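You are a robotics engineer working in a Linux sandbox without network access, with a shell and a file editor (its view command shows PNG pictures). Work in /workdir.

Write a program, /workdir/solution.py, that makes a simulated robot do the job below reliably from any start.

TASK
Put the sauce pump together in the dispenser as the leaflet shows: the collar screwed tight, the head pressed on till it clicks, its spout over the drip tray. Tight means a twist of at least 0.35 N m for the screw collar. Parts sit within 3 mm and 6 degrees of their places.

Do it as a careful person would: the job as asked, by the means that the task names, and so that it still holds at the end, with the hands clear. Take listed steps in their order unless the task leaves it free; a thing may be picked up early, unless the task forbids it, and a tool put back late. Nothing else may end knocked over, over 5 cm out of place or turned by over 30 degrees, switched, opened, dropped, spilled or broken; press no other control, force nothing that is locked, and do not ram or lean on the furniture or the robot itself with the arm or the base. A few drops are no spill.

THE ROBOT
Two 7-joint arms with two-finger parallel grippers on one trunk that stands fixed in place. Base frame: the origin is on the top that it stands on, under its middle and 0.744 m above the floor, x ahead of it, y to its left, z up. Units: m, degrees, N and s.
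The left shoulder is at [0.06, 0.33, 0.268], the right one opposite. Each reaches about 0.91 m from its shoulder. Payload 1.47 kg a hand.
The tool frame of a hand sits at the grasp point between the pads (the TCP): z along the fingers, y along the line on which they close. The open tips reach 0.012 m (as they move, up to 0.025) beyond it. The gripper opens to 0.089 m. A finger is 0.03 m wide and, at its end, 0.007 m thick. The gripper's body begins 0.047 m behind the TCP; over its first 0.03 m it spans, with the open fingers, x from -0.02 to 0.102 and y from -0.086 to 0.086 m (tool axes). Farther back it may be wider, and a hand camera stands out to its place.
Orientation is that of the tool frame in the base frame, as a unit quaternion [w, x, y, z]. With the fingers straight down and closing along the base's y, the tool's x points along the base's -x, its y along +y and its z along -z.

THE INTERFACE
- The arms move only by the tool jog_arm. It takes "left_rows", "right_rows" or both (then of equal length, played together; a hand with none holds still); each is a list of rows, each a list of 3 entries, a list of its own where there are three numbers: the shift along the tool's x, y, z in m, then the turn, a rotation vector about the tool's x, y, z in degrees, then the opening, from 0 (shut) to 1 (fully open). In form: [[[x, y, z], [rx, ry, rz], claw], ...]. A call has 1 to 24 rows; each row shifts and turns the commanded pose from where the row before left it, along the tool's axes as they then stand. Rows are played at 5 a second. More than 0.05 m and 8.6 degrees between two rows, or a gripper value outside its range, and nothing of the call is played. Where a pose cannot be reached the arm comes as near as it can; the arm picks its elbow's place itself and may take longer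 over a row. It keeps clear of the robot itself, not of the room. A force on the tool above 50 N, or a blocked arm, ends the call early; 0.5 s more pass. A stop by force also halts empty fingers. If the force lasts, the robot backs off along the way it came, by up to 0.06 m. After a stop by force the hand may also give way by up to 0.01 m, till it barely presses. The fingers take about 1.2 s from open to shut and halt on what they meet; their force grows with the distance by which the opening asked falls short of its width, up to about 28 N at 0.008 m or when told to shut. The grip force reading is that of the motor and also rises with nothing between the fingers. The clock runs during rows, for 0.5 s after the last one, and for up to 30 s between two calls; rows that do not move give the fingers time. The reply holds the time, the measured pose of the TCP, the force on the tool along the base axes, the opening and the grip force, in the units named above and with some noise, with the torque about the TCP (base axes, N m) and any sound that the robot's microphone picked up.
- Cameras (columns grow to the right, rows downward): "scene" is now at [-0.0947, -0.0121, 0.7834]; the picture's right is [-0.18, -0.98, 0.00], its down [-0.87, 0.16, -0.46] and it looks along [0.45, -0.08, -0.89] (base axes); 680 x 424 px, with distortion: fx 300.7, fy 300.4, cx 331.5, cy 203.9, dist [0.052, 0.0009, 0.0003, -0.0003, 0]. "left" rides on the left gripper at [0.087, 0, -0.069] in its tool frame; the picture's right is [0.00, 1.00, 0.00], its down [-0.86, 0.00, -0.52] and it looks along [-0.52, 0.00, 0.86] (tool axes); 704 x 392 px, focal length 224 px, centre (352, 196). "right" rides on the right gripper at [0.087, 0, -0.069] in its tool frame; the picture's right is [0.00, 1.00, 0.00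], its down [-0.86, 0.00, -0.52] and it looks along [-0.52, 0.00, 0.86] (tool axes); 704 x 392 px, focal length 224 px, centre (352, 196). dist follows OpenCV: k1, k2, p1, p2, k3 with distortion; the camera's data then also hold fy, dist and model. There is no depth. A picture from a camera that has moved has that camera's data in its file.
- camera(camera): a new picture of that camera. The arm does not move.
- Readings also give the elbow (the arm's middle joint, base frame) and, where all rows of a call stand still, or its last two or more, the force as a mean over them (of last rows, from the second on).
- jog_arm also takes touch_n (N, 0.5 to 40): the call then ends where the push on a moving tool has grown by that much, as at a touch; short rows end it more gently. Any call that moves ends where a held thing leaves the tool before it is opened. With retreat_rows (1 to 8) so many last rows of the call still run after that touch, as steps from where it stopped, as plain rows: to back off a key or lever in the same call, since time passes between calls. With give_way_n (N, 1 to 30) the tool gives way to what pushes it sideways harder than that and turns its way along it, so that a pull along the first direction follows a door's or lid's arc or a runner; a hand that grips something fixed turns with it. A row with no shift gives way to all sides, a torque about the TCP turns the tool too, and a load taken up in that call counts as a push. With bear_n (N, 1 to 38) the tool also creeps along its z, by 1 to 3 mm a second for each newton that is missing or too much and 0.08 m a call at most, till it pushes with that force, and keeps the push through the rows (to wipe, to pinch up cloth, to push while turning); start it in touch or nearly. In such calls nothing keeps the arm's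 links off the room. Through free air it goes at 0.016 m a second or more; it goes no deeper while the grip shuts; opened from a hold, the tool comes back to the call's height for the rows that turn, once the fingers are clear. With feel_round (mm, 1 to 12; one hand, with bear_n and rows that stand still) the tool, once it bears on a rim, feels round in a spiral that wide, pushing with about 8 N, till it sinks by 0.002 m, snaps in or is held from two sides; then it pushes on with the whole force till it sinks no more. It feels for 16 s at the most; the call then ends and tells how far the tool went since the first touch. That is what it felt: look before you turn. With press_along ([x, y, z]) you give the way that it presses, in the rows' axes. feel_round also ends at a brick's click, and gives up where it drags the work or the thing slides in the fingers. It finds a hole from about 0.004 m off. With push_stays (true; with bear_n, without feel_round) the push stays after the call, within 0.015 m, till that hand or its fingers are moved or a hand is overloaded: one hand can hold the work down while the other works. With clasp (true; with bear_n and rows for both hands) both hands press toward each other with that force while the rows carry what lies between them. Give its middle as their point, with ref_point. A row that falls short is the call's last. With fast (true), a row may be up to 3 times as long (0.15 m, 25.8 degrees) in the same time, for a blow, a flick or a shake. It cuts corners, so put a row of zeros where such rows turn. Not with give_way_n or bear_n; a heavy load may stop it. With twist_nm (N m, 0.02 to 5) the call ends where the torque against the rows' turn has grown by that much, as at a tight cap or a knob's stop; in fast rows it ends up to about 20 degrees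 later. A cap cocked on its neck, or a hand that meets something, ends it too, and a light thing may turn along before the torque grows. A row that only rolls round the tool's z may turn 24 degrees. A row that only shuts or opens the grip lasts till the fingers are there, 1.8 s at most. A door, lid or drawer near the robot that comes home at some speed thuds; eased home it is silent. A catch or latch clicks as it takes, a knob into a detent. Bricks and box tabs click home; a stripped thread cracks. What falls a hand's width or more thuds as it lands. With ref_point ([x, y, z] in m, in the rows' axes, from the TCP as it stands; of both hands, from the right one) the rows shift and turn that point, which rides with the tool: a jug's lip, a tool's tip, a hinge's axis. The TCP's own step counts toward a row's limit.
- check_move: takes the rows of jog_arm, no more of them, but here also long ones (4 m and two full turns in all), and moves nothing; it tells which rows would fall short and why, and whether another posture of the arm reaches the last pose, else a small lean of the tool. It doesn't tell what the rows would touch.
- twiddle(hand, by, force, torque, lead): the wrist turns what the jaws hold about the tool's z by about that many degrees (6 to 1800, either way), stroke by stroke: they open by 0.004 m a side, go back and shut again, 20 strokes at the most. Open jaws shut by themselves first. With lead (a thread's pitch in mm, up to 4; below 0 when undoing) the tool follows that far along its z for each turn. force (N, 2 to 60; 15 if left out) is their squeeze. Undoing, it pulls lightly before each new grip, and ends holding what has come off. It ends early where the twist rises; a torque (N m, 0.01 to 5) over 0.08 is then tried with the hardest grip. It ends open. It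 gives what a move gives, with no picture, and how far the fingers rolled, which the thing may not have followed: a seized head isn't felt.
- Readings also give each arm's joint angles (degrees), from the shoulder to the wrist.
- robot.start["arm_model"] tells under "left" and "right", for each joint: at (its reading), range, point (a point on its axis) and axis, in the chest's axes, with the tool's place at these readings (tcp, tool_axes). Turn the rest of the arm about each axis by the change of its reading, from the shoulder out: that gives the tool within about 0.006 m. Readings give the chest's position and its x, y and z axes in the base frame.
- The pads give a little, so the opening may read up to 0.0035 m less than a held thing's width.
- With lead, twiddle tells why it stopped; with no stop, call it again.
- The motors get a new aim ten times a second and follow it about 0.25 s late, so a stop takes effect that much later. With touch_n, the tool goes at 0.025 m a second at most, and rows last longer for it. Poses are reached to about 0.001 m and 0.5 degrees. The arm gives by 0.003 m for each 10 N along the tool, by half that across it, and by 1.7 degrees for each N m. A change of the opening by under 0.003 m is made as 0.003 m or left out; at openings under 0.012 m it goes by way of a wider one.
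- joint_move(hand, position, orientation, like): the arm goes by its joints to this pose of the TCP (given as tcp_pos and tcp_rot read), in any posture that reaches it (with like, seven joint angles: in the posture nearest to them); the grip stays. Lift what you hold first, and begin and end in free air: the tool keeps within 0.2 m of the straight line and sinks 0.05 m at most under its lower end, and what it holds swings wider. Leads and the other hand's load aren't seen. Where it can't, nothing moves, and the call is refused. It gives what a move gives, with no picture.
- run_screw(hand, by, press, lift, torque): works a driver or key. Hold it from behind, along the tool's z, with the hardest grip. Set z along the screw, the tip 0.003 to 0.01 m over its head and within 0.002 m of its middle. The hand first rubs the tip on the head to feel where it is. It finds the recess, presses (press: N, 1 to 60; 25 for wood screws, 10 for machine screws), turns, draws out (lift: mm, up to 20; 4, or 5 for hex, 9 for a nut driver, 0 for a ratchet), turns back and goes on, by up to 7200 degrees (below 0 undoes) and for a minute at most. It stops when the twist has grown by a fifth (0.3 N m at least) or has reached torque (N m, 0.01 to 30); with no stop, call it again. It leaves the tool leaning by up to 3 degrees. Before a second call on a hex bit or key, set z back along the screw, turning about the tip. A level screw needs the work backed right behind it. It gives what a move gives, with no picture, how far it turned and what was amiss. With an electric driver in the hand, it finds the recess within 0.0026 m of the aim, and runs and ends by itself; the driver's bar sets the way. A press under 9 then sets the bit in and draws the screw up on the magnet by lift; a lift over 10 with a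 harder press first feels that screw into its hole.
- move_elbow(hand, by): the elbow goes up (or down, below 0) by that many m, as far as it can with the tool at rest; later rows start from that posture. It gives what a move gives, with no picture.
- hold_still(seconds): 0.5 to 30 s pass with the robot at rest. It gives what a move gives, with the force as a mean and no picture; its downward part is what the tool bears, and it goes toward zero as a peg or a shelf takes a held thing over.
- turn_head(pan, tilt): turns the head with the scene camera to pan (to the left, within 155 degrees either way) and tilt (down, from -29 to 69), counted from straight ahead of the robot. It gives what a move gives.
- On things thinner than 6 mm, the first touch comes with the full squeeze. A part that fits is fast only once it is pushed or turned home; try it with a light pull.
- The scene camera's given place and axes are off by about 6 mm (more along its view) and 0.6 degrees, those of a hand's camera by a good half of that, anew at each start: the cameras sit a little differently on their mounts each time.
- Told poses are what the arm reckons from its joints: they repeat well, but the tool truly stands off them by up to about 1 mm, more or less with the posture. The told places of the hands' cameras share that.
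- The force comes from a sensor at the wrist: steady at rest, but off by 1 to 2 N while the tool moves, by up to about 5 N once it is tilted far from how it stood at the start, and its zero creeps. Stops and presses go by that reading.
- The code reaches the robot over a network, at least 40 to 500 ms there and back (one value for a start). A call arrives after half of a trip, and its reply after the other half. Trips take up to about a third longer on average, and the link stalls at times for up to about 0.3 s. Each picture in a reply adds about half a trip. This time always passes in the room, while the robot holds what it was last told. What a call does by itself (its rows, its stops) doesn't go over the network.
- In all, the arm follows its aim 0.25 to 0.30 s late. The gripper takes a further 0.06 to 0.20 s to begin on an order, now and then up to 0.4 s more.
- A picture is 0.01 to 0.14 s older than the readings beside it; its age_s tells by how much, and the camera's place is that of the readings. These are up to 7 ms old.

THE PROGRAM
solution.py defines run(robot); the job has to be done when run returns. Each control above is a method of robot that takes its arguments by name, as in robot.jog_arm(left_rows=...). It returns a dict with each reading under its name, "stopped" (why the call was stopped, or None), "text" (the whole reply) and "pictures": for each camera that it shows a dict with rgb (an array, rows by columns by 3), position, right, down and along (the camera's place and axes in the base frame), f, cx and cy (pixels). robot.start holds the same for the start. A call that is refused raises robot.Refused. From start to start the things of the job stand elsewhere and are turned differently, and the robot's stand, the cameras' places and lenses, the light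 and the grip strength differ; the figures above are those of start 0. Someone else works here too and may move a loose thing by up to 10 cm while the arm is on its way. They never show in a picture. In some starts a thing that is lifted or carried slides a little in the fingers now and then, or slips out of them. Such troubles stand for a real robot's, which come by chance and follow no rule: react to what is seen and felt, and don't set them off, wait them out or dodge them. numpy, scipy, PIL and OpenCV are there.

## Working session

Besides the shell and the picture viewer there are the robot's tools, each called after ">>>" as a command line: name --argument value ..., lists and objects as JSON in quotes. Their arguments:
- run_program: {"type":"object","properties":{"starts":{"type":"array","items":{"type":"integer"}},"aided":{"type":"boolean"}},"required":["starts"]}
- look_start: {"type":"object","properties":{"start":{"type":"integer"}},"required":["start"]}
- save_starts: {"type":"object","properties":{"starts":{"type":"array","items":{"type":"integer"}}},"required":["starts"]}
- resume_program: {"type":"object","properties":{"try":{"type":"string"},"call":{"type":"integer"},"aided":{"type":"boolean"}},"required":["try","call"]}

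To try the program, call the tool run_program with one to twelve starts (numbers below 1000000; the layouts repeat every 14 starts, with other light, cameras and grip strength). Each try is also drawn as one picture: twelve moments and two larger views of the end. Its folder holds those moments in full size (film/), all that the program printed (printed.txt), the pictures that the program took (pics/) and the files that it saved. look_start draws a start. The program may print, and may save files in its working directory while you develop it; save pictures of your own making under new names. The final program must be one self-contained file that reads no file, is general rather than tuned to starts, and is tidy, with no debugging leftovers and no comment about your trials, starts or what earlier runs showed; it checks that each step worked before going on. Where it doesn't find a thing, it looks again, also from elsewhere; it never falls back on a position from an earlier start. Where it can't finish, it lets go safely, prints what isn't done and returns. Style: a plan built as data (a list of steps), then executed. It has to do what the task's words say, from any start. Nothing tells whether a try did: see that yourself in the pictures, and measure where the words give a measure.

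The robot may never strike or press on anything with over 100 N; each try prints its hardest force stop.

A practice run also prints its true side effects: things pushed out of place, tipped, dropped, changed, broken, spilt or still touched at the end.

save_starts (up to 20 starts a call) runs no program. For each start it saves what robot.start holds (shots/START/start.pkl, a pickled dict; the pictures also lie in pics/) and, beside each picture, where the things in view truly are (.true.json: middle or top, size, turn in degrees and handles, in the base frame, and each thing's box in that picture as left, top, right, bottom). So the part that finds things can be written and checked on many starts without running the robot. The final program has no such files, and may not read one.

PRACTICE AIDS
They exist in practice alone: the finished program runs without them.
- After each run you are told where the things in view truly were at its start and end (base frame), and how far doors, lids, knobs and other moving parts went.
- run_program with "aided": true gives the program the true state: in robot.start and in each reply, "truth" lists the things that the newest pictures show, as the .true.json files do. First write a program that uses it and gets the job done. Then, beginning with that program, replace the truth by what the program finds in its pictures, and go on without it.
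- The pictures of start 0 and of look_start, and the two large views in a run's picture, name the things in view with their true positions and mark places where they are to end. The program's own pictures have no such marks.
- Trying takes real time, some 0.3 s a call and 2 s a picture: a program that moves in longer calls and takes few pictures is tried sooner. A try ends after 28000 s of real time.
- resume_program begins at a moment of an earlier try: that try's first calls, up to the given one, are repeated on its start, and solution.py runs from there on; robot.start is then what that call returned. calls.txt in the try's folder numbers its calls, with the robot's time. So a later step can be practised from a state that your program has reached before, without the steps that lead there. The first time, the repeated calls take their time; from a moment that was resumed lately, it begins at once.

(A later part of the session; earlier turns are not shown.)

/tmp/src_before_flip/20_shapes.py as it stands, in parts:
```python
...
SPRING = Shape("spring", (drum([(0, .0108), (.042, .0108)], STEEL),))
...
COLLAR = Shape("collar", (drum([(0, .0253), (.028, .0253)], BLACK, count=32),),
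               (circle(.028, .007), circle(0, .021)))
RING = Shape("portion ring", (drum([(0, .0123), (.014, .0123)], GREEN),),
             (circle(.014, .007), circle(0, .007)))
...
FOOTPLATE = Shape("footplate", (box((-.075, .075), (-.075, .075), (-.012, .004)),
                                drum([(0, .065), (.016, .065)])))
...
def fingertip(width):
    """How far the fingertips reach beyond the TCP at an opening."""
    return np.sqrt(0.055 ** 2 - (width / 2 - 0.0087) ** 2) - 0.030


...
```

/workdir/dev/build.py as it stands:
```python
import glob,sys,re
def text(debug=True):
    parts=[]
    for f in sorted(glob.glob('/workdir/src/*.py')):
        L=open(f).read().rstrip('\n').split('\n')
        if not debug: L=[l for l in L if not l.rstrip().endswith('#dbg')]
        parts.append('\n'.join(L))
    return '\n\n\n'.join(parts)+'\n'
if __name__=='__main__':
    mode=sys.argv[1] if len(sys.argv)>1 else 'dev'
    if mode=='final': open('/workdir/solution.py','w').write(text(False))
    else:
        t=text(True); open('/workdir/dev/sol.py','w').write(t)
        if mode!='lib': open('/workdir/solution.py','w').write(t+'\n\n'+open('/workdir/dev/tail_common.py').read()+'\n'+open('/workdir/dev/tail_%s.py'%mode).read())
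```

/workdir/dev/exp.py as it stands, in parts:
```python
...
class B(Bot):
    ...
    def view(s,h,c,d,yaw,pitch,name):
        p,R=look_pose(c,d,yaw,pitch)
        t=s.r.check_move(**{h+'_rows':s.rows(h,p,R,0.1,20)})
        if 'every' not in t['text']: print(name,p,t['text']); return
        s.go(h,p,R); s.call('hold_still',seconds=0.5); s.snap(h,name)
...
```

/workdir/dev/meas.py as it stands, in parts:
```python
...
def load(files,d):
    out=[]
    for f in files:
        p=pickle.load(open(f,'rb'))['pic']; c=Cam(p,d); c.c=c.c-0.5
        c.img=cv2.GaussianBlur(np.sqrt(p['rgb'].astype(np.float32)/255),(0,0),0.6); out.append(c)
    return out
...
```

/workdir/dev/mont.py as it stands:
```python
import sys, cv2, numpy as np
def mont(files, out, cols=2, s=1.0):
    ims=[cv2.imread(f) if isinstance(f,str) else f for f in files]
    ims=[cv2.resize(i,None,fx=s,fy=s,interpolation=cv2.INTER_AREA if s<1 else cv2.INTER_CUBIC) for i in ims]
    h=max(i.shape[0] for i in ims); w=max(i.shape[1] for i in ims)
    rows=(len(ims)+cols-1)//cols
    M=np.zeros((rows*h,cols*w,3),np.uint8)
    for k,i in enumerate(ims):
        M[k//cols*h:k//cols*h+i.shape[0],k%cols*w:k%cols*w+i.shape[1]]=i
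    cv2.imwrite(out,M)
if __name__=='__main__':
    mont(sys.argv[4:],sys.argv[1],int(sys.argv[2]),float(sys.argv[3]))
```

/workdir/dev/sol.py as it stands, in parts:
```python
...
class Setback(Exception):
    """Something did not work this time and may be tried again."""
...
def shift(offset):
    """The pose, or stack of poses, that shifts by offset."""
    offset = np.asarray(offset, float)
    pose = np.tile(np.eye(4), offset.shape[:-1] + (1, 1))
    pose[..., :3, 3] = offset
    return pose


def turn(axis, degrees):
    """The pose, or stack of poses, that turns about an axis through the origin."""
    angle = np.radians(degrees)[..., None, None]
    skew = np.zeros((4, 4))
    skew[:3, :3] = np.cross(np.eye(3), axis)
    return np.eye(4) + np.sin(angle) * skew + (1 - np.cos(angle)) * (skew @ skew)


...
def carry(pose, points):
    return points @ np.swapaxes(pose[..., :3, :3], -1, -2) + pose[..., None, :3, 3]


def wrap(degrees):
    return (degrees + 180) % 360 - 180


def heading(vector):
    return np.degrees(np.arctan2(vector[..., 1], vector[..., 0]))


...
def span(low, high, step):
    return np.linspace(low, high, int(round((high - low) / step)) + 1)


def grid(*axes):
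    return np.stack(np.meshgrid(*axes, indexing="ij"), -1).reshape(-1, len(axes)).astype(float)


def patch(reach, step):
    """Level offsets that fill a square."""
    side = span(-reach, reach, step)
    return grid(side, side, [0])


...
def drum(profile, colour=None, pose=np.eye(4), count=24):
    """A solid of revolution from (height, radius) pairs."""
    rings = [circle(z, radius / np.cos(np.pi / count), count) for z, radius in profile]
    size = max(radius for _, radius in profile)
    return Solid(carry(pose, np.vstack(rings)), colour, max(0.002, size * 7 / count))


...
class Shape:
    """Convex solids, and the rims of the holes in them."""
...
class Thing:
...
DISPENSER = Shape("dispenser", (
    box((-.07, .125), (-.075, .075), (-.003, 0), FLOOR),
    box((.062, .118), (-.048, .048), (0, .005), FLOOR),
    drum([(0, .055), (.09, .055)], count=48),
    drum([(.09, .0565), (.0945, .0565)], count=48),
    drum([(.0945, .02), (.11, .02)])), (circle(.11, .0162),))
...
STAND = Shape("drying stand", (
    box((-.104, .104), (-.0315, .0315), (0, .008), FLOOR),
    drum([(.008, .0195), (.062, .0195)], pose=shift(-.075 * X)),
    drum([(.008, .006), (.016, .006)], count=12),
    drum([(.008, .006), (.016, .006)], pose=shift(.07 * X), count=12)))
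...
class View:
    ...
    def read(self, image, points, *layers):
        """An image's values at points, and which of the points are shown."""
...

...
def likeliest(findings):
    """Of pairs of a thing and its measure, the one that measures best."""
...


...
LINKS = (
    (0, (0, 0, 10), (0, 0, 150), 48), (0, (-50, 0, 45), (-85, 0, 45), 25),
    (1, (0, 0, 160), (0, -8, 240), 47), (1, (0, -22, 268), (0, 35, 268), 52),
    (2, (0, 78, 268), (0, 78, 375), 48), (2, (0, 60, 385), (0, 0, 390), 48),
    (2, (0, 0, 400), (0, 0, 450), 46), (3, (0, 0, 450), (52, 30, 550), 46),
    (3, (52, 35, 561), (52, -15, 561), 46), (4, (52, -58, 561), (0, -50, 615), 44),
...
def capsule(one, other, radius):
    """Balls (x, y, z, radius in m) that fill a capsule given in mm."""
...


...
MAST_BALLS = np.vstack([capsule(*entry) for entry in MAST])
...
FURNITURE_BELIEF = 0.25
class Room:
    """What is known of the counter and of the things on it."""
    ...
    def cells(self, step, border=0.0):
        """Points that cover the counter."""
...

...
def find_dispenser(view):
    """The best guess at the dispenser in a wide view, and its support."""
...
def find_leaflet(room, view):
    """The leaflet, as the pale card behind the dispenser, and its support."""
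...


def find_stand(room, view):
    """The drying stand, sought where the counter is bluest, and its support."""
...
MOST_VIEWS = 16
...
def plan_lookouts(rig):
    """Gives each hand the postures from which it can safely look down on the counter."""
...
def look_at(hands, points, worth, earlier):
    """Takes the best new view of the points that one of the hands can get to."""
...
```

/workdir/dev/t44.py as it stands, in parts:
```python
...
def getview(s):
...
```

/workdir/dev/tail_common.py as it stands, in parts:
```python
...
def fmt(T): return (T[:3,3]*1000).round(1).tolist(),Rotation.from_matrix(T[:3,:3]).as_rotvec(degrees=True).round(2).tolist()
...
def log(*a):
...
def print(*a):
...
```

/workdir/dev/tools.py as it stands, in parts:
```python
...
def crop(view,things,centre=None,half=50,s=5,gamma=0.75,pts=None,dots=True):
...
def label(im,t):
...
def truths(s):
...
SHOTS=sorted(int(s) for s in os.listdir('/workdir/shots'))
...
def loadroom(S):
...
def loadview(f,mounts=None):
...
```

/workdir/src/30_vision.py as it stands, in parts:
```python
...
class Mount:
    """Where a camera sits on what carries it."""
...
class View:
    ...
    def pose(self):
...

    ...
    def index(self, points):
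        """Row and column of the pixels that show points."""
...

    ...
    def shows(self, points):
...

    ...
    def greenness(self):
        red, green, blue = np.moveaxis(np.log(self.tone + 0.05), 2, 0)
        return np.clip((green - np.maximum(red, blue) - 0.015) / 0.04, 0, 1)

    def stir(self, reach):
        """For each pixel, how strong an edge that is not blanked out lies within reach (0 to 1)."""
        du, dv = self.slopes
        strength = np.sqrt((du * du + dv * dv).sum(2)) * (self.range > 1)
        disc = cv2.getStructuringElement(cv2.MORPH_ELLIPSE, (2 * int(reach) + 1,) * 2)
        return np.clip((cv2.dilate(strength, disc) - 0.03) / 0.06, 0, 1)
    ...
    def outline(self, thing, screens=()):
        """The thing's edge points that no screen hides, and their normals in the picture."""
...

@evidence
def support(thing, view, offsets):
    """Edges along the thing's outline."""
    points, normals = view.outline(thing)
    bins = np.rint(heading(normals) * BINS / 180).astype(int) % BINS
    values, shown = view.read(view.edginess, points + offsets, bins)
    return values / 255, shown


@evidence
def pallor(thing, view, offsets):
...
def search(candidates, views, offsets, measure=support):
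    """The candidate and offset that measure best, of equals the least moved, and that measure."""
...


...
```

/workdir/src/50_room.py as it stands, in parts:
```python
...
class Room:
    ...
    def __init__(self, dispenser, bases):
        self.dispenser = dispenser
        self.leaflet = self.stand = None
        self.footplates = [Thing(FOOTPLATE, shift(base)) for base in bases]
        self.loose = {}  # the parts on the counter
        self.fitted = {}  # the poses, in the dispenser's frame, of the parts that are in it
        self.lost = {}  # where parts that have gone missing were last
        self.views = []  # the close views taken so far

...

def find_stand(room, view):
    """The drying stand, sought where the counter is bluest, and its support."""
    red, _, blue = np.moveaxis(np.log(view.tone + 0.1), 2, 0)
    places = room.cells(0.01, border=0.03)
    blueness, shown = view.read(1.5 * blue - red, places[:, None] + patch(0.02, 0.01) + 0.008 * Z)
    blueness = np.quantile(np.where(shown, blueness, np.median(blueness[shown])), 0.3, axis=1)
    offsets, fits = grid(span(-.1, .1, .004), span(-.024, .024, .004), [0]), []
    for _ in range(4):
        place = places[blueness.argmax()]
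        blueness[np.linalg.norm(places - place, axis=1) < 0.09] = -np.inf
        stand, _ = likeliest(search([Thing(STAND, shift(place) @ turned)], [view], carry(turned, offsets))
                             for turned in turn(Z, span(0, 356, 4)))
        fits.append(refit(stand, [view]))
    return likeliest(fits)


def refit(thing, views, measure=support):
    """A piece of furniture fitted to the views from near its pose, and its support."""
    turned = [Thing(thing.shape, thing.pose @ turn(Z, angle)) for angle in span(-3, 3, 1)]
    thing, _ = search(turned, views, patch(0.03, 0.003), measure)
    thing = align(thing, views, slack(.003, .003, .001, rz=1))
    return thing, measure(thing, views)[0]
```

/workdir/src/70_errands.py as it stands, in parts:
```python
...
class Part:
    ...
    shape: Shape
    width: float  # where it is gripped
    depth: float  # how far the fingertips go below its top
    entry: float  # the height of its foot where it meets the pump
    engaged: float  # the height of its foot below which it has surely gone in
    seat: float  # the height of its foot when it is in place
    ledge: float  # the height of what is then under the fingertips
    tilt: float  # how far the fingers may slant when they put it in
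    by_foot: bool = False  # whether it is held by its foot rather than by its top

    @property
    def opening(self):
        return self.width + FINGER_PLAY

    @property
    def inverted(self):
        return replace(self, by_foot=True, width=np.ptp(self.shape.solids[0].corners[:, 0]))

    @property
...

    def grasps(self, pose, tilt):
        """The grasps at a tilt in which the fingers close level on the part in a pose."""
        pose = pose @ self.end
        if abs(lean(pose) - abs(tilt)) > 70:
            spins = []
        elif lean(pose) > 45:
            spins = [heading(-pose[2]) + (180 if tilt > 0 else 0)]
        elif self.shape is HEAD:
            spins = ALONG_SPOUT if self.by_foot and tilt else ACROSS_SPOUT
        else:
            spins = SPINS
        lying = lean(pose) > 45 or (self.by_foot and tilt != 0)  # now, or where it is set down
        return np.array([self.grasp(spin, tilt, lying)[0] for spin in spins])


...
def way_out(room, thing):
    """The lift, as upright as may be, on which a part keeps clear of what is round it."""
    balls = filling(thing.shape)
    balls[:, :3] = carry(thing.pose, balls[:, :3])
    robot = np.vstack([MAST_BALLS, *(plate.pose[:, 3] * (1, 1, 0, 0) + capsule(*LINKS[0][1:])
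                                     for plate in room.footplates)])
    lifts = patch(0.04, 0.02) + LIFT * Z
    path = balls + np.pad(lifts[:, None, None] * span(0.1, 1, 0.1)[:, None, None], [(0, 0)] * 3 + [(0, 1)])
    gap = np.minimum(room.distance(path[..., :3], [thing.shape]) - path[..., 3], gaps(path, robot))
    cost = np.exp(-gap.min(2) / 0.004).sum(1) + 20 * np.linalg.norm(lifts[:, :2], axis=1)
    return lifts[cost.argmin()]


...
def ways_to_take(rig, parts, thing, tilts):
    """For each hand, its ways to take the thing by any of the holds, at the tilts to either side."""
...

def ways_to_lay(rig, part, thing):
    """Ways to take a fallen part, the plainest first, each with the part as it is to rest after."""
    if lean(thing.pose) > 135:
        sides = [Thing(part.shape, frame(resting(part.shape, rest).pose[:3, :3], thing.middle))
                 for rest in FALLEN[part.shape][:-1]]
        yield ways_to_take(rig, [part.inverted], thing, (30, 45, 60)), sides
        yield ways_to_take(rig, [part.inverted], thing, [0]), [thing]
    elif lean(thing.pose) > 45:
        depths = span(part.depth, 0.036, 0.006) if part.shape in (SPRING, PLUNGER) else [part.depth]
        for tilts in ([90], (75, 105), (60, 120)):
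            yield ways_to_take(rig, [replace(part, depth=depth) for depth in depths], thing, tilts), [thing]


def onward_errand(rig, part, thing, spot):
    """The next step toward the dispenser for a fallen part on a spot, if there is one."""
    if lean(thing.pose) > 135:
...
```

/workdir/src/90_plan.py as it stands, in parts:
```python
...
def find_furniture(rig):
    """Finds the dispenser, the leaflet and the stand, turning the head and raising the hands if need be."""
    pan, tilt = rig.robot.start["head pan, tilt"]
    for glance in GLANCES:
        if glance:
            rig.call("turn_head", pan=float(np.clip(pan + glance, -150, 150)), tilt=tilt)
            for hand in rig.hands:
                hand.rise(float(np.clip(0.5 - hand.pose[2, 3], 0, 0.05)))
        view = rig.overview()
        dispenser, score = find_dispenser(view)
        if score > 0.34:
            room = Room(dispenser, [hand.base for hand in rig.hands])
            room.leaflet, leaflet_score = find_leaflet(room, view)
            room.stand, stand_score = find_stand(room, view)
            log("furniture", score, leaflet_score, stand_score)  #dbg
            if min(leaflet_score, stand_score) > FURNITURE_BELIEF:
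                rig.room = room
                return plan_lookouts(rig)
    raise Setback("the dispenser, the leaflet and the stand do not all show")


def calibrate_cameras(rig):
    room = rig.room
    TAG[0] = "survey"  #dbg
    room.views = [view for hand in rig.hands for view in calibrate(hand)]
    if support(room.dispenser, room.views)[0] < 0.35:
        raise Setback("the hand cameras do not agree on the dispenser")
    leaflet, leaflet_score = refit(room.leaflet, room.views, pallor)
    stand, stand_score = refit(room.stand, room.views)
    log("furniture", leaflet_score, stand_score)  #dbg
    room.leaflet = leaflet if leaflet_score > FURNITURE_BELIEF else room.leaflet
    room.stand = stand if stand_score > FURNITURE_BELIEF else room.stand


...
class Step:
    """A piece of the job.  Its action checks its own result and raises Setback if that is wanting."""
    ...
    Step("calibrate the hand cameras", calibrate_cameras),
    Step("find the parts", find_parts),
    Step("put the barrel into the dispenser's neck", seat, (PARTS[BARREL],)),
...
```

View /workdir/v/a.png

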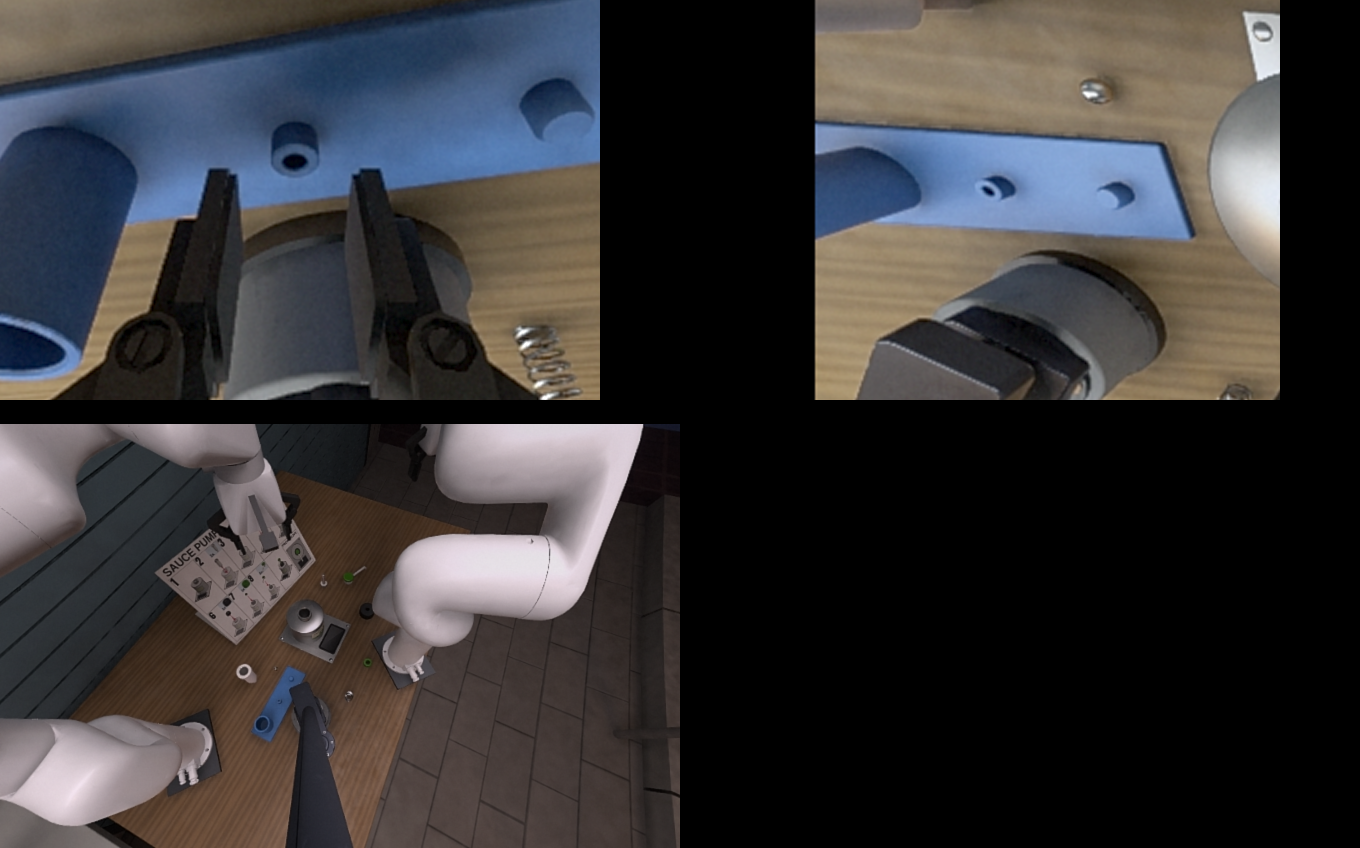

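```bash
cd /workdir && cat dev/t44.py; ls runs/034_start181/pics | head -5
```

```text
# furniture finding on all saved starts and on the first pictures of runs
from tools import *
from multiprocessing import Pool
cv2.setNumThreads(1)
def getview(s):
    if s in SHOTS: return startview(s)[:2]
    d=glob.glob('runs/*_start%d/start.pkl'%s); d=[x for x in sorted(d) if os.path.exists(x.replace('start.pkl','pics/000_scene.png'))][0]; D=pickle.load(open(d,'rb')); arms={h:Arm(D['arm_model'][h],np.array(D['chest position'])) for h in('left','right')}
    balls=np.vstack([MAST_BALLS[MAST_BALLS[:,2]<.6]]+[a.balls(np.array(D[h+'_joint angles']),FULL_OPENING)[0] for h,a in arms.items()])
    p=D['pictures']['scene']; p['rgb']=cv2.imread(d.replace('start.pkl','pics/000_scene.png'))[:,:,::-1].copy(); return View(p,told_pose(p),Mount(np.eye(4)),balls+[0,0,0,.008]),arms
def job(s):
    v,arms=getview(s); f='/tmp/disp%d.pkl'%s
    if not os.path.exists(f): d,a=find_dispenser(v); pickle.dump((d.pose,a),open(f,'wb'))
    P,a=pickle.load(open(f,'rb')); room=Room(Thing(DISPENSER,P),[h.base for h in arms.values()]); T=truths(s if s in SHOTS else s%14)
    l,b=find_leaflet(room,v); t0=time.time(); t,c=find_stand(room,v)
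    return s,a,b,c,np.linalg.norm((l.middle-T['leaflet'].middle)[:2])*1000,np.linalg.norm((t.corners-T['drying stand'].corners)[:,:2],axis=1).max()*1000 if 'drying stand' in T else -1,time.time()-t0,*(inverse(P)@t.pose)[:2,3]*1000,heading((inverse(P)@t.pose)[:3,0]),*P[:2,3]*1000,heading(P[:3,0])
if __name__=='__main__':
    S=sorted(set(SHOTS)|{int(d.split('_start')[1].split('/')[0]) for d in glob.glob('runs/02[2349]*/pics/000_scene.png')+glob.glob('runs/03*/pics/000_scene.png')},key=lambda s:(s%14,s))
    R=np.array(Pool(2).map(job,S,1)); np.set_printoptions(precision=2); print(len(R),'time',R[:,6].mean())
    for k in (1,2,3): print('lowest',np.sort(R[:,k])[:6],R[np.argsort(R[:,k])[:6],0])
    for L in range(14):
        Q=R[R[:,0]%14==L]; m=np.median(Q,0); bad=(Q[:,4]>30)|(abs(Q-m)[:,[7,8,10,11]].max(1)>25)|(abs(wrap(Q-m))[:,[9,12]].max(1)>7)
        for q in Q[bad]: print(L,q,m[7:])
000_left.json
000_left.png
000_right.json
000_right.png
000_scene.json
```

```bash
cd /workdir && cat > dev/t50.py <<'E'
from t44 import *
def job2(s):
    v,arms=getview(s); T=truths(s if s in SHOTS else s%14); f='/tmp/disp%d.pkl'%s
    if not os.path.exists(f): d,a=find_dispenser(v); pickle.dump((d.pose,a),open(f,'wb'))
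    P,a=pickle.load(open(f,'rb')); room=Room(Thing(DISPENSER,P),[h.base for h in arms.values()])
    red,g,blue=np.moveaxis(np.log(v.tone+.05),2,0); B=blue-red
    out=[s]
    t,c=find_stand(room,v)
    for pts in (carry(t.pose,grid(span(-.09,.09,.01),span(-.02,.02,.01),[.008])),room.cells(.02,.03),carry(T['leaflet'].pose,np.array([(x,-.0965+.1345*k,.265*k) for x in span(-.18,.18,.02) for k in span(.1,.9,.1)]))):
        b,sh=v.read(B,pts); out+=list(np.quantile(b[sh],[.2,.5,.9])) if sh.any() else [0,0,0]
    return out+[c]
if __name__=='__main__':
    S=sorted(set(SHOTS)|{int(d.split('_start')[1].split('/')[0]) for d in glob.glob('runs/02[2349]*/pics/000_scene.png')+glob.glob('runs/03*/pics/000_scene.png')},key=lambda s:(s%14,s))
    R=np.array(Pool(2).map(job2,S,1)); np.set_printoptions(precision=2); print(len(R))
    print(R[np.argsort(R[:,2])[:6]]); print(R[np.argsort(-R[:,5])[:5]]); print(R[np.argsort(-R[:,8])[:3]])
E
time python dev/t50.py
```

```text
114
[[173.     0.15   0.17   0.26  -0.3   -0.27  -0.13  -0.15  -0.13  -0.12   0.48]
 [232.    -0.08   0.2    0.23  -0.53  -0.48  -0.12  -0.14  -0.13  -0.12   0.42]
 [176.    -0.02   0.24   0.28  -0.31  -0.28  -0.06  -0.07  -0.06  -0.05   0.39]
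 [133.     0.23   0.25   0.36  -0.2   -0.18  -0.05  -0.07  -0.07  -0.05   0.47]
 [218.    -0.08   0.25   0.27  -0.43  -0.39  -0.15  -0.16  -0.15  -0.14   0.41]
 [202.     0.24   0.26   0.35  -0.35  -0.3   -0.13  -0.14  -0.13  -0.12   0.47]]
[[ 19.     0.33   0.35   0.51  -0.13  -0.11  -0.01  -0.01  -0.01  -0.01   0.48]
 [  9.     0.06   0.4    0.52  -0.16  -0.13   0.06   0.05   0.05   0.06   0.42]
 [216.     0.3    0.31   0.43  -0.16  -0.14  -0.05  -0.06  -0.05  -0.05   0.46]
 [212.     0.48   0.5    0.52  -0.16  -0.14   0.01  -0.     0.     0.01   0.35]
 [215.     0.28   0.3    0.43  -0.18  -0.15  -0.02  -0.02  -0.02  -0.01   0.48]]
[[ 9.    0.06  0.4   0.52 -0.16 -0.13  0.06  0.05  0.05  0.06  0.42]
 [ 5.    0.35  0.37  0.51 -0.34 -0.27  0.03  0.    0.02  0.03  0.48]
 [34.    0.42  0.44  0.58 -0.36 -0.28  0.02  0.01  0.01  0.02  0.49]]
real	3m57.398s
user	7m48.533s
sys	0m1.010s
```

```bash
cd /workdir && cp -r src /tmp/src_ctx7_a && python - <<'E'
p='src/30_vision.py'; s=open(p).read()
s=s.replace('''        return np.clip((green - np.maximum(red, blue) - 0.015) / 0.04, 0, 1)
''','''        return np.clip((green - np.maximum(red, blue) - 0.015) / 0.04, 0, 1)

    @cached_property
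    def blueness(self):
        red, _, blue = np.moveaxis(np.log(self.tone + 0.05), 2, 0)
        return np.clip((blue - red - 0.03) / 0.12, 0, 1)
''')
s=s.replace('''@evidence
def sparkle(''','''@evidence
def azure(thing, view, offsets):
    """Blue all over the thing's first solid."""
    core = thing.shape.solids[0].core
    points = grid(*map(np.linspace, core.min(0), core.max(0), (9, 3, 1)))
    return view.read(view.blueness, carry(thing.pose, points) + offsets)


@evidence
def sparkle(''')
open(p,'w').write(s)
p='src/50_room.py'; s=open(p).read()
a=s.index('def find_stand'); b=s.index('def refit')
s=s[:a]+'''def find_stand(room, view):
    """The drying stand, sought where the counter is blue, and its support; none if nothing is blue."""
    places = room.cells(0.01, border=0.03)
    places = places[np.multiply(*view.read(view.blueness, places[:, None] + patch(0.03, 0.015))).mean(1) > 0.2]
    if len(places) == 0:
        return None, 0
    rough, blue = search([Thing(STAND, turned) for turned in turn(Z, span(0, 175, 5))], [view], places, azure)
    turned = [Thing(STAND, rough.pose @ turn(Z, end + angle)) for end in (0, 180) for angle in span(-12, 12, 3)]
    offsets = grid(span(-.06, .06, .003), span(-.018, .018, .003), [0]) @ rough.pose[:3, :3].T
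    stand, _ = refit(search(turned, [view], offsets)[0], [view])
    return stand, support(stand, [view], strictness=0.8)[0] * min(blue / 0.5, 1)


'''+s[b:]
open(p,'w').write(s)
E
cat > dev/t51.py <<'E'
# stand finder on scene and hand views
from t44 import *
def jobs(s):
    v,arms=getview(s); T=truths(s if s in SHOTS else s%14); P,a=pickle.load(open('/tmp/disp%d.pkl'%s,'rb')); room=Room(Thing(DISPENSER,P),[h.base for h in arms.values()])
    t0=time.time(); t,c=find_stand(room,v)
    return [s,c,*(t.pose[:2,3]*1000 if t else (0,0)),heading(t.pose[:3,0]) if t else 0,time.time()-t0]
def jobh(d):
    S=pickle.load(open(d+'/s02.pkl','rb')); room=loadroom(S); mounts={k:Mount(v) for k,v in S['mounts'].items()}; V=[]; T=None
    for f in sorted(glob.glob(d+'/v???.pkl')):
        v=loadview(f,mounts); T=T or v.truth.get(STAND)
        if v.D['tag']=='survey': V.append(v)
        elif T: break
    out=[]
    for k,v in enumerate(V if T else []):
        t,c=find_stand(room,v); out.append([int(d[5:8]),int(d.split('start')[1]),k,c,np.linalg.norm(t.corners-T.corners,axis=1).max()*1000 if t else 999,v.shows(v.outline(T)[0]).mean(),np.linalg.norm(v.eye-T.middle)])
    return out
if __name__=='__main__':
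    np.set_printoptions(precision=2)
    if 's' in sys.argv[1]:
        S=sorted(int(f[9:-4]) for f in glob.glob('/tmp/disp*.pkl'))
        R=np.array(Pool(2).map(jobs,S,1)); print(len(R),R[:,5].mean(),np.sort(R[:,1])[:10],R[np.argsort(R[:,1])[:10],0])
        for L in range(14):
            Q=R[R[:,0]%14==L]; m=np.median(Q,0)
            for q in Q[(abs(Q-m)[:,2:4].max(1)>25)|(abs(wrap(Q-m))[:,4]>7)]: print(L,q,m)
    if 'h' in sys.argv[1]:
        D=[os.path.dirname(f) for f in sorted(glob.glob('runs/02[349]_*/s02.pkl')+glob.glob('runs/03*/s02.pkl'))]
        R=np.array(sum(Pool(2).map(jobh,D,1),[])); np.save('/tmp/t51.npy',R); print(len(R))
        bad=R[R[:,4]>8]; print(bad[np.argsort(-bad[:,3])[:12]])
        good=R[(R[:,5]>.8)&(R[:,6]<.5)]; print(good[np.argsort(good[:,3])[:8]]); print(np.quantile(good[:,4],[.5,.9,.99]))
E
time python dev/t51.py sh
```

```text
114 0.24055017086497524 [0.22 0.3  0.3  0.31 0.31 0.33 0.34 0.34 0.34 0.35] [181. 237. 223. 212. 209. 142.  16. 184.  27. 220.]
451
[[ 23.   138.    15.     0.32 357.57   1.     0.62]
 [ 23.   138.     6.     0.31 285.63   0.55   0.53]
 [ 29.   152.    15.     0.3  361.01   1.     0.63]
 [ 23.   139.    12.     0.29 208.64   0.49   0.46]
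 [ 29.   151.     5.     0.26 287.56   0.43   0.26]
 [ 23.   139.     7.     0.26 265.28   1.     0.5 ]
 [ 33.   171.     8.     0.25 176.11   0.47   0.5 ]
 [ 34.   175.     7.     0.25 284.86   0.51   0.31]
 [ 29.   150.     1.     0.25 348.8    0.68   0.45]
 [ 30.   171.     4.     0.24 360.07   1.     0.43]
 [ 34.   174.     5.     0.24 288.31   0.4    0.25]
 [ 24.   143.     4.     0.24 361.19   1.     0.44]]
[[ 33.   171.     4.     0.24 358.26   1.     0.43]
 [ 24.   143.     4.     0.24 361.19   1.     0.44]
 [ 30.   171.     4.     0.24 360.07   1.     0.43]
 [ 34.   180.    10.     0.34   2.86   0.81   0.27]
 [ 23.   138.    11.     0.36   3.16   0.81   0.27]
 [ 34.   178.     2.     0.37   0.87   0.8    0.29]
 [ 34.   187.     4.     0.38   1.97   0.83   0.49]
 [ 24.   146.    14.     0.38   3.91   0.92   0.36]]
[  2.46   3.72 359.21]
real	1m5.068s
user	2m5.040s
sys	0m2.667s
```

```bash
cd /workdir && cat > dev/t52.py <<'E'
from tools import *
ims=[]
for r,s,k in eval(sys.argv[1]):
    d='runs/%03d_start%d'%(r,s); S=pickle.load(open(d+'/s02.pkl','rb')); room=loadroom(S); mounts={k:Mount(v) for k,v in S['mounts'].items()}
    v=loadview(d+'/v%03d.pkl'%k,mounts); t,c=find_stand(room,v)
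    im=crop(v,[t],centre=(352,196),half=(352,196),s=1); ims.append(label(im,(r,s,k,round(c,2)))); ims.append(cv2.cvtColor((v.blueness*255).astype(np.uint8),cv2.COLOR_GRAY2BGR))
mont(ims,'v/a.png',4,.5)
E
python dev/t52.py "[(23,138,15),(23,139,12),(29,151,5),(24,143,4)]"
```

```text
(no output)
```

View /workdir/v/a.png

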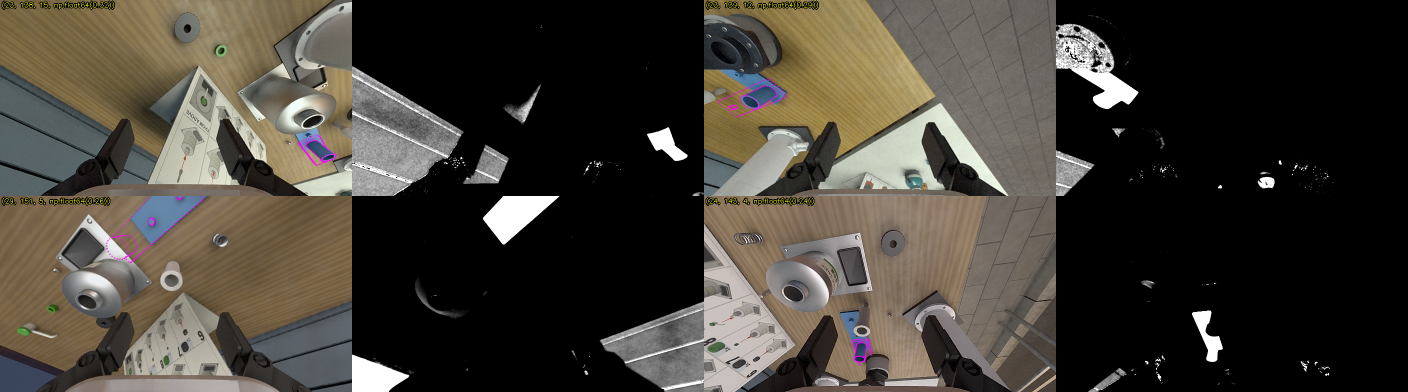

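```bash
cd /workdir && python - <<'E'
p='src/90_plan.py'; s=open(p).read()
s=s.replace('''"""Finds the dispenser, the leaflet and the stand, turning the head and raising the hands if need be."""''','''"""Finds the dispenser and the leaflet, turning the head and raising the hands if need be."""''')
s=s.replace('''            room.leaflet, leaflet_score = find_leaflet(room, view)
            room.stand, stand_score = find_stand(room, view)
            log("furniture", score, leaflet_score, stand_score)  #dbg
            if min(leaflet_score, stand_score) > FURNITURE_BELIEF:
                rig.room = room
                return plan_lookouts(rig)
    raise Setback("the dispenser, the leaflet and the stand do not all show")
''','''            room.leaflet, score = find_leaflet(room, view)
            room.stand, _ = find_stand(room, view)
            log("furniture", score, _)  #dbg
            if score > FURNITURE_BELIEF:
                rig.room = room
                return plan_lookouts(rig)
    raise Setback("the dispenser and the leaflet do not both show")
''')
s=s.replace('''    leaflet, leaflet_score = refit(room.leaflet, room.views, pallor)
    stand, stand_score = refit(room.stand, room.views)
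    log("furniture", leaflet_score, stand_score)  #dbg
    room.leaflet = leaflet if leaflet_score > FURNITURE_BELIEF else room.leaflet
    room.stand = stand if stand_score > FURNITURE_BELIEF else room.stand
''','''    leaflet, score = refit(room.leaflet, room.views, pallor)
    log("furniture", score)  #dbg
    if score > FURNITURE_BELIEF:
        room.leaflet = leaflet


def place_stand(rig):
    """Looks at the drying stand till a close view shows it well, since its pegs could pass for parts."""
    room = rig.room
    stand, score = likeliest(find_stand(room, view) for view in room.views)
    while score < 1.5 * FURNITURE_BELIEF and len(room.views) < MOST_VIEWS:
        around = [guess.middle + patch(0.1, 0.02) for guess in (room.stand, stand) if guess]
        room.views.append(look_at(rig.hands, np.vstack(around or [room.cells(0.03)]), 1, room.views))
        stand, score = likeliest([(stand, score), find_stand(room, room.views[-1])])
    log("furniture stand", score, len(room.views), stand and fmt(stand.pose), TRUTH.get("drying stand", {}).get("centre"))  #dbg
    if score > FURNITURE_BELIEF:
        room.stand = stand
''')
s=s.replace('''    Step("find the parts", find_parts),''','''    Step("find the drying stand", place_stand),
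    Step("find the parts", find_parts),''')
open(p,'w').write(s)
E
grep -n "s02\|keep_state" dev/*.py | cut -c1-110 | head; awk '/DONE drop the ball/,/DONE put the spring/' runs/034_start175/log.txt | grep -v -E "travel" | cut -c1-210 | head -40
```

```text
dev/sol.py:2285:        log("DONE", step.text, "t=%.0f" % rig.reply["time"]); keep_state(rig, number)  #dbg
dev/t31.py:10:        S=pickle.load(open(d+('/s02.pkl' if os.path.exists(d+'/s02.pkl') else '/end.pkl'),'rb'))
dev/t32.py:10:        S=pickle.load(open(d+('/s02.pkl' if os.path.exists(d+'/s02.pkl') else '/end.pkl'),'rb'))
dev/t35.py:5:    S=pickle.load(open(d+('/s02.pkl' if os.path.exists(d+'/s02.pkl') else '/end.pkl'),'rb')); M={
dev/t36.py:13:    S=pickle.load(open(d+('/s02.pkl' if os.path.exists(d+'/s02.pkl') else '/end.pkl'),'rb')); M=
dev/t41.py:24:        S=pickle.load(open(d+('/s02.pkl' if os.path.exists(d+'/s02.pkl') else '/end.pkl'),'rb'))
dev/t43.py:4:RUNS=sorted({int(d.split('start')[1])%14:d for d in sorted(glob.glob('runs/02[349]_*')) if os.pat
dev/t43.py:7:    rng=np.random.default_rng(seed); d=RUNS[rng.integers(len(RUNS))]; rig=rigof(d,'s02.pkl'); roo
dev/t49.py:3:S=pickle.load(open(d+'/s02.pkl','rb')); room=loadroom(S); r0=loadroom(pickle.load(open(d+'/s00.pk
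dev/t51.py:8:    S=pickle.load(open(d+'/s02.pkl','rb')); room=loadroom(S); mounts={k:Mount(v) for k,v in S['mo
DONE drop the ball into the barrel t=176
errand spring right False 6.8 tilt 90 lean 90 [ 62.  34.  -0.  87.   0.  59. -12.] [ 65.  -1.   0. 137.  -0.  44.  27.]
   picture 20 right pick spring t=193 cpu=73
   review portion ring 0.6 [ 0.  -0.4 -0.1] ('err', [-0.3, 1.6, -1.1], 'lean 0.0/0', '')
   review plunger 0.48 [-0.1 -0.2  0.1] ('err', [-0.0, 1.5, -1.4], 'lean 0.0/0', '')
   review spring 0.67 [ 0.8 -0.4 -0.2] ('err', [0.2, 1.4, -1.2], 'lean 90.0/90', '')
   glide [-0.4  0.6 70.3] off [-0.4  0.1  0.2] [0.1 0.1 0.4] F [-0.4  0.1 -0.1] q [ 60.  40.   2.  90.  -2.  50. -11.]  
   picture 21 right pick spring t=195 cpu=73
   review portion ring 0.56 [-0.1 -0.5 -0.1] ('err', [-0.5, 1.4, -1.1], 'lean 0.0/0', '')
   review plunger 0.4 [-0.2 -0.4  0.1] ('err', [-0.1, 1.4, -1.4], 'lean 0.0/0', '')
   review spring 0.68 [-0.  0.  0.] ('err', [0.2, 1.4, -1.2], 'lean 90.0/90', '')
   glide [ 0.3  0.5 11.3] off [ 0.5 -0.3 -0.4] [ 0.   0.2 -0.3] F [-0.4 -0.2 -0.1] q [60. 41.  2. 90. -2. 49. -9.]  
   glide [ 0.1 -0.5 18.8] off [-0.5 -0.1  6.3] [-0.1 -0.2 -0.2] F [-0.7 -0.2  1.1] q [60. 42.  2. 91. -2. 47. -9.] stopped in row 1 (right hand): the force on the tool changed 
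>> Trying to put the spring into the barrel: the fingers met something on their way to the spring.
   glide [ -0.1   0.4 -93.4] off [ 0.6  0.4 -0.2] [0.3 0.  0. ] F [0.1 0.2 0.1] q [60. 34.  3. 88. -2. 58. -9.]  
errand spring left False 7.9 tilt 90 lean 90 [ 21. -21.  -0. 157.  -0.  45. -87.] [ 58. -18.  -0. 154.  -0.  44. -86.]
   picture 22 left pick spring t=215 cpu=81
   review portion ring 0.6 [ 0.6 -1.5 -0.1] ('err', [0.2, 0.4, -1.1], 'lean 0.0/0', '')
   review spring 0.72 [ 0.4 -0.4  0. ] ('err', [0.6, 1.0, -1.2], 'lean 90.0/90', '')
   glide [ 0.1 -0.3 69.6] off [-0.1  0.2  0.2] [-0.1  0.1  0. ] F [-0.4  1.  -0.1] q [ 21.  -9.   0. 160.   0.  28. -84.]  
   picture 23 left pick spring t=217 cpu=81
   review spring 0.73 [-0.4 -0.8  0. ] ('err', [0.2, 0.2, -1.2], 'lean 90.0/90', '')
   glide [ 1.1 -0.2 11.1] off [-0.2  0.4  0.6] [-0.1 -0.1 -0.1] F [-0.2  0.5  0.2] q [ 21.  -6.   0. 161.   0.  26. -85.]  
   glide [ 0.3 -0.3 19.8] off [ 0.5 -0.4 -0.5] [-0.1 -0.1 -0.1] F [0.  0.6 0.2] q [ 21.  -2.   0. 161.   0.  21. -85.]  
   gripped spring 0.0221 27.6 [-0.2  0.7 -0.1]
   picture 24 left grip spring t=222 cpu=81
   glide [  0.  -0. -12.] off [0.2 0.  0.5] [ 0. -0. -0.] F [-0.3  0.1 -0.2] q [ 21.  -4.   0. 161.   0.  24. -85.]  
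   glide [  0.1  -0.1 -88. ] off [-1.   0.2 -0.1] [0.  0.  0.1] F [-0.1  0.3 -0.1] q [ 21. -21.   0. 157.   0.  44. -85.]  
   glide [-0.4 -0.2 89. ] off [ 0.2  0.3 -0.9] [-0.  -0.3 -0.2] F [-0.1  0.5  0.1] q [ 56.  -2.   2. 158.  -0.  24. -87.]  
   glide [ 0.4 -0.1 21.1] off [ 0.4 -0.3 10. ] [-0.  -0.3 -0.2] F [-0.4  0.8  0.5] q [ 56.   1.   2. 158.  -0.  21. -86.] stopped in row 7 (left hand): the force on the tool changed  
   glide [   0.8   -0.4 -101.1] off [0.2 0.1 0. ] [0. 0. 0.] F [-0.3  0.7 -0.3] q [ 55. -18.   2. 154.   2.  44. -88.]  
errand spring left True 3.6 tilt 60 lean 90 [ 77.  -7.   2. 145. -32.  60. 135.] [ 61.  25.  -0. 101. -40. 100. -37.]
   picture 25 left pick spring t=244 cpu=83
   review collar 0.56 [ 1.7  0.1 -0. ] ('err', [0.6, 1.2, -1.1], 'lean 0.0/0', '')
   review spring 0.68 [1.  0.4 0. ] ('err', [0.6, 0.9, -1.1], 'lean 90.2/90', '')
   glide [-31.8  -0.4  56.6] off [-0.1  0.3 -0. ] [0.1 0.4 0. ] F [-0.1  0.1 -0.5] q [ 74.   2.   3. 147. -38.  49. 141.]  
   picture 26 left pick spring t=246 cpu=83
   review collar 0.53 [1.2 0.3 0. ] ('err', [0.2, 1.3, -1.1], 'lean 0.0/0', '')
   review spring 0.69 [-0.  -0.4  0. ] ('err', [0.6, 0.5, -1.1], 'lean 90.2/90', '')
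   glide [-5.4  1.3  9.5] off [ 0.9  0.1 -0. ] [ 0.2 -0.3 -0.1] F [-0.2 -0.1  0.1] q [ 74.   5.   3. 147. -39.  48. 144.]  
```

```bash
cd /workdir && cat > dev/t53.py <<'E'
from tools import *
ims=[]
for f in sys.argv[1:]:
    v=loadview(f); room=loadroom(v.D['state'])
    ims.append(label(crop(v,[*room.loose.values(),room.dispenser,room.stand],centre=(352,196),half=(170,130),s=2),f[-22:]))
mont(ims,'v/a.png',2)
E
python dev/t53.py runs/034_start175/v02[01].pkl
```

```text
(no output)
```

View /workdir/v/a.png

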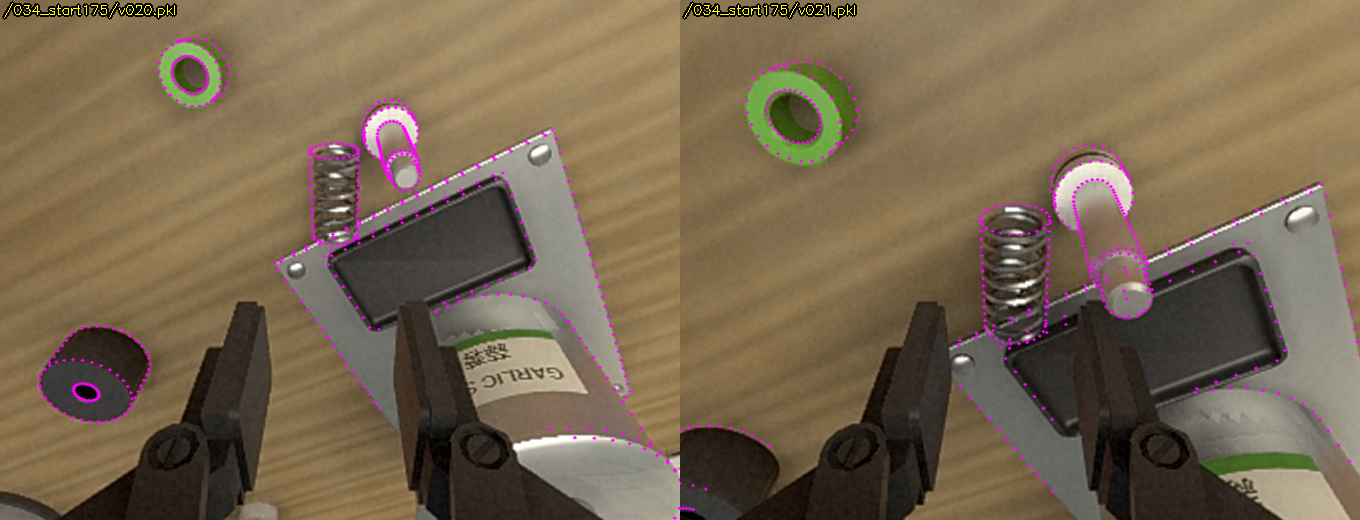

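```bash
cd /workdir && python - <<'E'
p='src/70_errands.py'; s=open(p).read()
s=s.replace('''    by_foot: bool = False  # whether it is held by its foot rather than by its top
''','''    by_foot: bool = False  # whether it is held by its foot rather than by its top
    by_ends: bool = False  # whether it is held between its two ends
''')
s=s.replace('''    def grasps(self, pose, tilt):
        """The grasps at a tilt in which the fingers close level on the part in a pose."""
        pose = pose @ self.end
''','''    def grasps(self, pose, tilt):
        """The grasps at a tilt in which the fingers close level on the part in a pose."""
        if self.by_ends:
            axle = shift(self.shape.height / 2 * Z) @ turn(Z, heading(pose[2]) + tilt)
            short = max(0.015 * np.sin(np.radians(abs(tilt))) - 0.007, -0.003)
            return axle @ turn(X, (90, -90)) @ turn(Y, -90) @ shift(-(fingertip(self.width) + short) * Z)
        pose = pose @ self.end
''')
s=s.replace('''            yield ways_to_take(rig, [replace(part, depth=depth) for depth in depths], thing, tilts), [thing]
''','''            yield ways_to_take(rig, [replace(part, depth=depth) for depth in depths], thing, tilts), [thing]
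        if part.shape in (SPRING, COLLAR, RING):
            endwise = replace(part, by_ends=True, width=part.shape.height)
            yield ways_to_take(rig, [endwise], thing, (0, 15, 30, 45)), [thing]
''')
s=s.replace('''    robot = np.vstack([MAST_BALLS, *(plate.pose[:, 3] * (1, 1, 0, 0) + capsule(*LINKS[0][1:])
                                     for plate in room.footplates)])
''','''    robot = np.vstack([MAST_BALLS, *(foot.pose[:, 3] * (1, 1, 0, 0) + capsule(*LINKS[0][1:])
                                     for foot in room.feet)])
''')
open(p,'w').write(s)
p='src/50_room.py'; s=open(p).read()
s=s.replace("self.footplates = [Thing(FOOTPLATE,","self.feet = [Thing(FOOT,").replace("self.footplates","self.feet")
open(p,'w').write(s)
p='src/20_shapes.py'; s=open(p).read()
a=s.index('FOOTPLATE'); b=s.index('FULL_OPENING')
s=s[:a]+'FOOT = Shape("foot of an arm", (drum([(-.012, .065), (.016, .065)]),))\n\n'+s[b:]
open(p,'w').write(s)
E
grep -n -i footplate src/*.py; cat dev/t41.py
```

```text
# variants of glitter: false and true scores in single views
from tools import *
import random
from multiprocessing import Pool
cv2.setNumThreads(1)
MODE=['A']
def glitter(self,window):
    key=window,MODE[0]
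    if key not in self.corners:
        g=self.tone.mean(2); c=cv2.cornerMinEigenVal(g,window).clip(0); light=cv2.blur(g*g,(window,window))+.005
        n=np.quantile(c*light,.3)/light
        if MODE[0]=='A': r=c/(c+.012**2)
        if MODE[0]=='B': c=(c-2*n).clip(0); r=c/(c+.012**2)
        if MODE[0]=='C': r=c/(c+np.maximum(.012**2,10*n))
        if MODE[0]=='D': c=(c-1.5*n).clip(0); r=c/(c+.012**2+4*n)
        self.corners[key]=r
    return self.corners[key]
sol.View.glitter=glitter
def job(f):
    v=loadview(f); d=os.path.dirname(f); out=[]
    S=v.D['state']
    if v.D.get('load'): return []
    if v.D['tag'] in ('survey',''):
        S=pickle.load(open(d+('/s02.pkl' if os.path.exists(d+'/s02.pkl') else '/end.pkl'),'rb')); v=loadview(f,{k:Mount(m) for k,m in S['mounts'].items()})
    room=loadroom(S)
    for sh,t in list(room.loose.items()):
        if sh in v.truth and np.linalg.norm(v.truth[sh].middle-t.middle)>.008: return []
    for sh in v.truth:
        if sh in PARTS and sh not in room.loose and sh not in room.fitted: room.loose[sh]=v.truth[sh]
    for MODE[0] in 'ABCD':
        for sh,t in room.loose.items():
            if sh in (BALL,SPRING):
                blank_out(room,[v],t)
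                if in_plain_sight(t,v,.42):
                    dist=np.linalg.norm(t.middle-v.eye); u,s=pinned(room,t,[v]); out.append((f,sh.name,'true%d'%(0 if dist<.18 else 1 if dist<.32 else 2),s,u.pose,MODE[0],np.linalg.norm((u.middle-v.truth[sh].middle)[:2]) if sh in v.truth else np.nan))
        blank_out(room,[v])
        for sh in (BALL,SPRING):
            for sl in (UPRIGHT,*FALLEN[sh]):
                tiles = stirred_tiles(room, [v], np.ptp(resting(sh, sl).corners[:, 2]) - 0.003)
                t,s=spotted(room,sh,sl,[v],tiles[:12] if sl[0] else tiles)
                if t and in_plain_sight(t,v,.42): out.append((f,sh.name,sl[0],s,t.pose,MODE[0],0))
    return out
if __name__=='__main__':
    random.seed(1); F=['runs/029_start154/v0%d.pkl'%k for k in (14,17,20)]
    for d in sorted(glob.glob('runs/02[2349]*')):
        G=sorted(glob.glob(d+'/v???.pkl'))[:26]; F+=random.sample(G,min(len(G),int(sys.argv[1])))
    R=sum(Pool(2).map(job,F,1),[]); pickle.dump(R,open('v/t41.pkl','wb'))
    K={}
    for f,n,k,s,p,m,e in R: K.setdefault((n,str(k),m),[]).append((s,e))
    for k,x in sorted(K.items()): e=np.array(x)[:,1]*1000; x=np.sort(np.array(x)[:,0]).round(2); print(*k,len(x),x[:5] if 'true' in k[1] else x[-5:],np.median(x),np.nanquantile(e,[.5,.95]).round(1) if 'true' in k[1] else '')
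```

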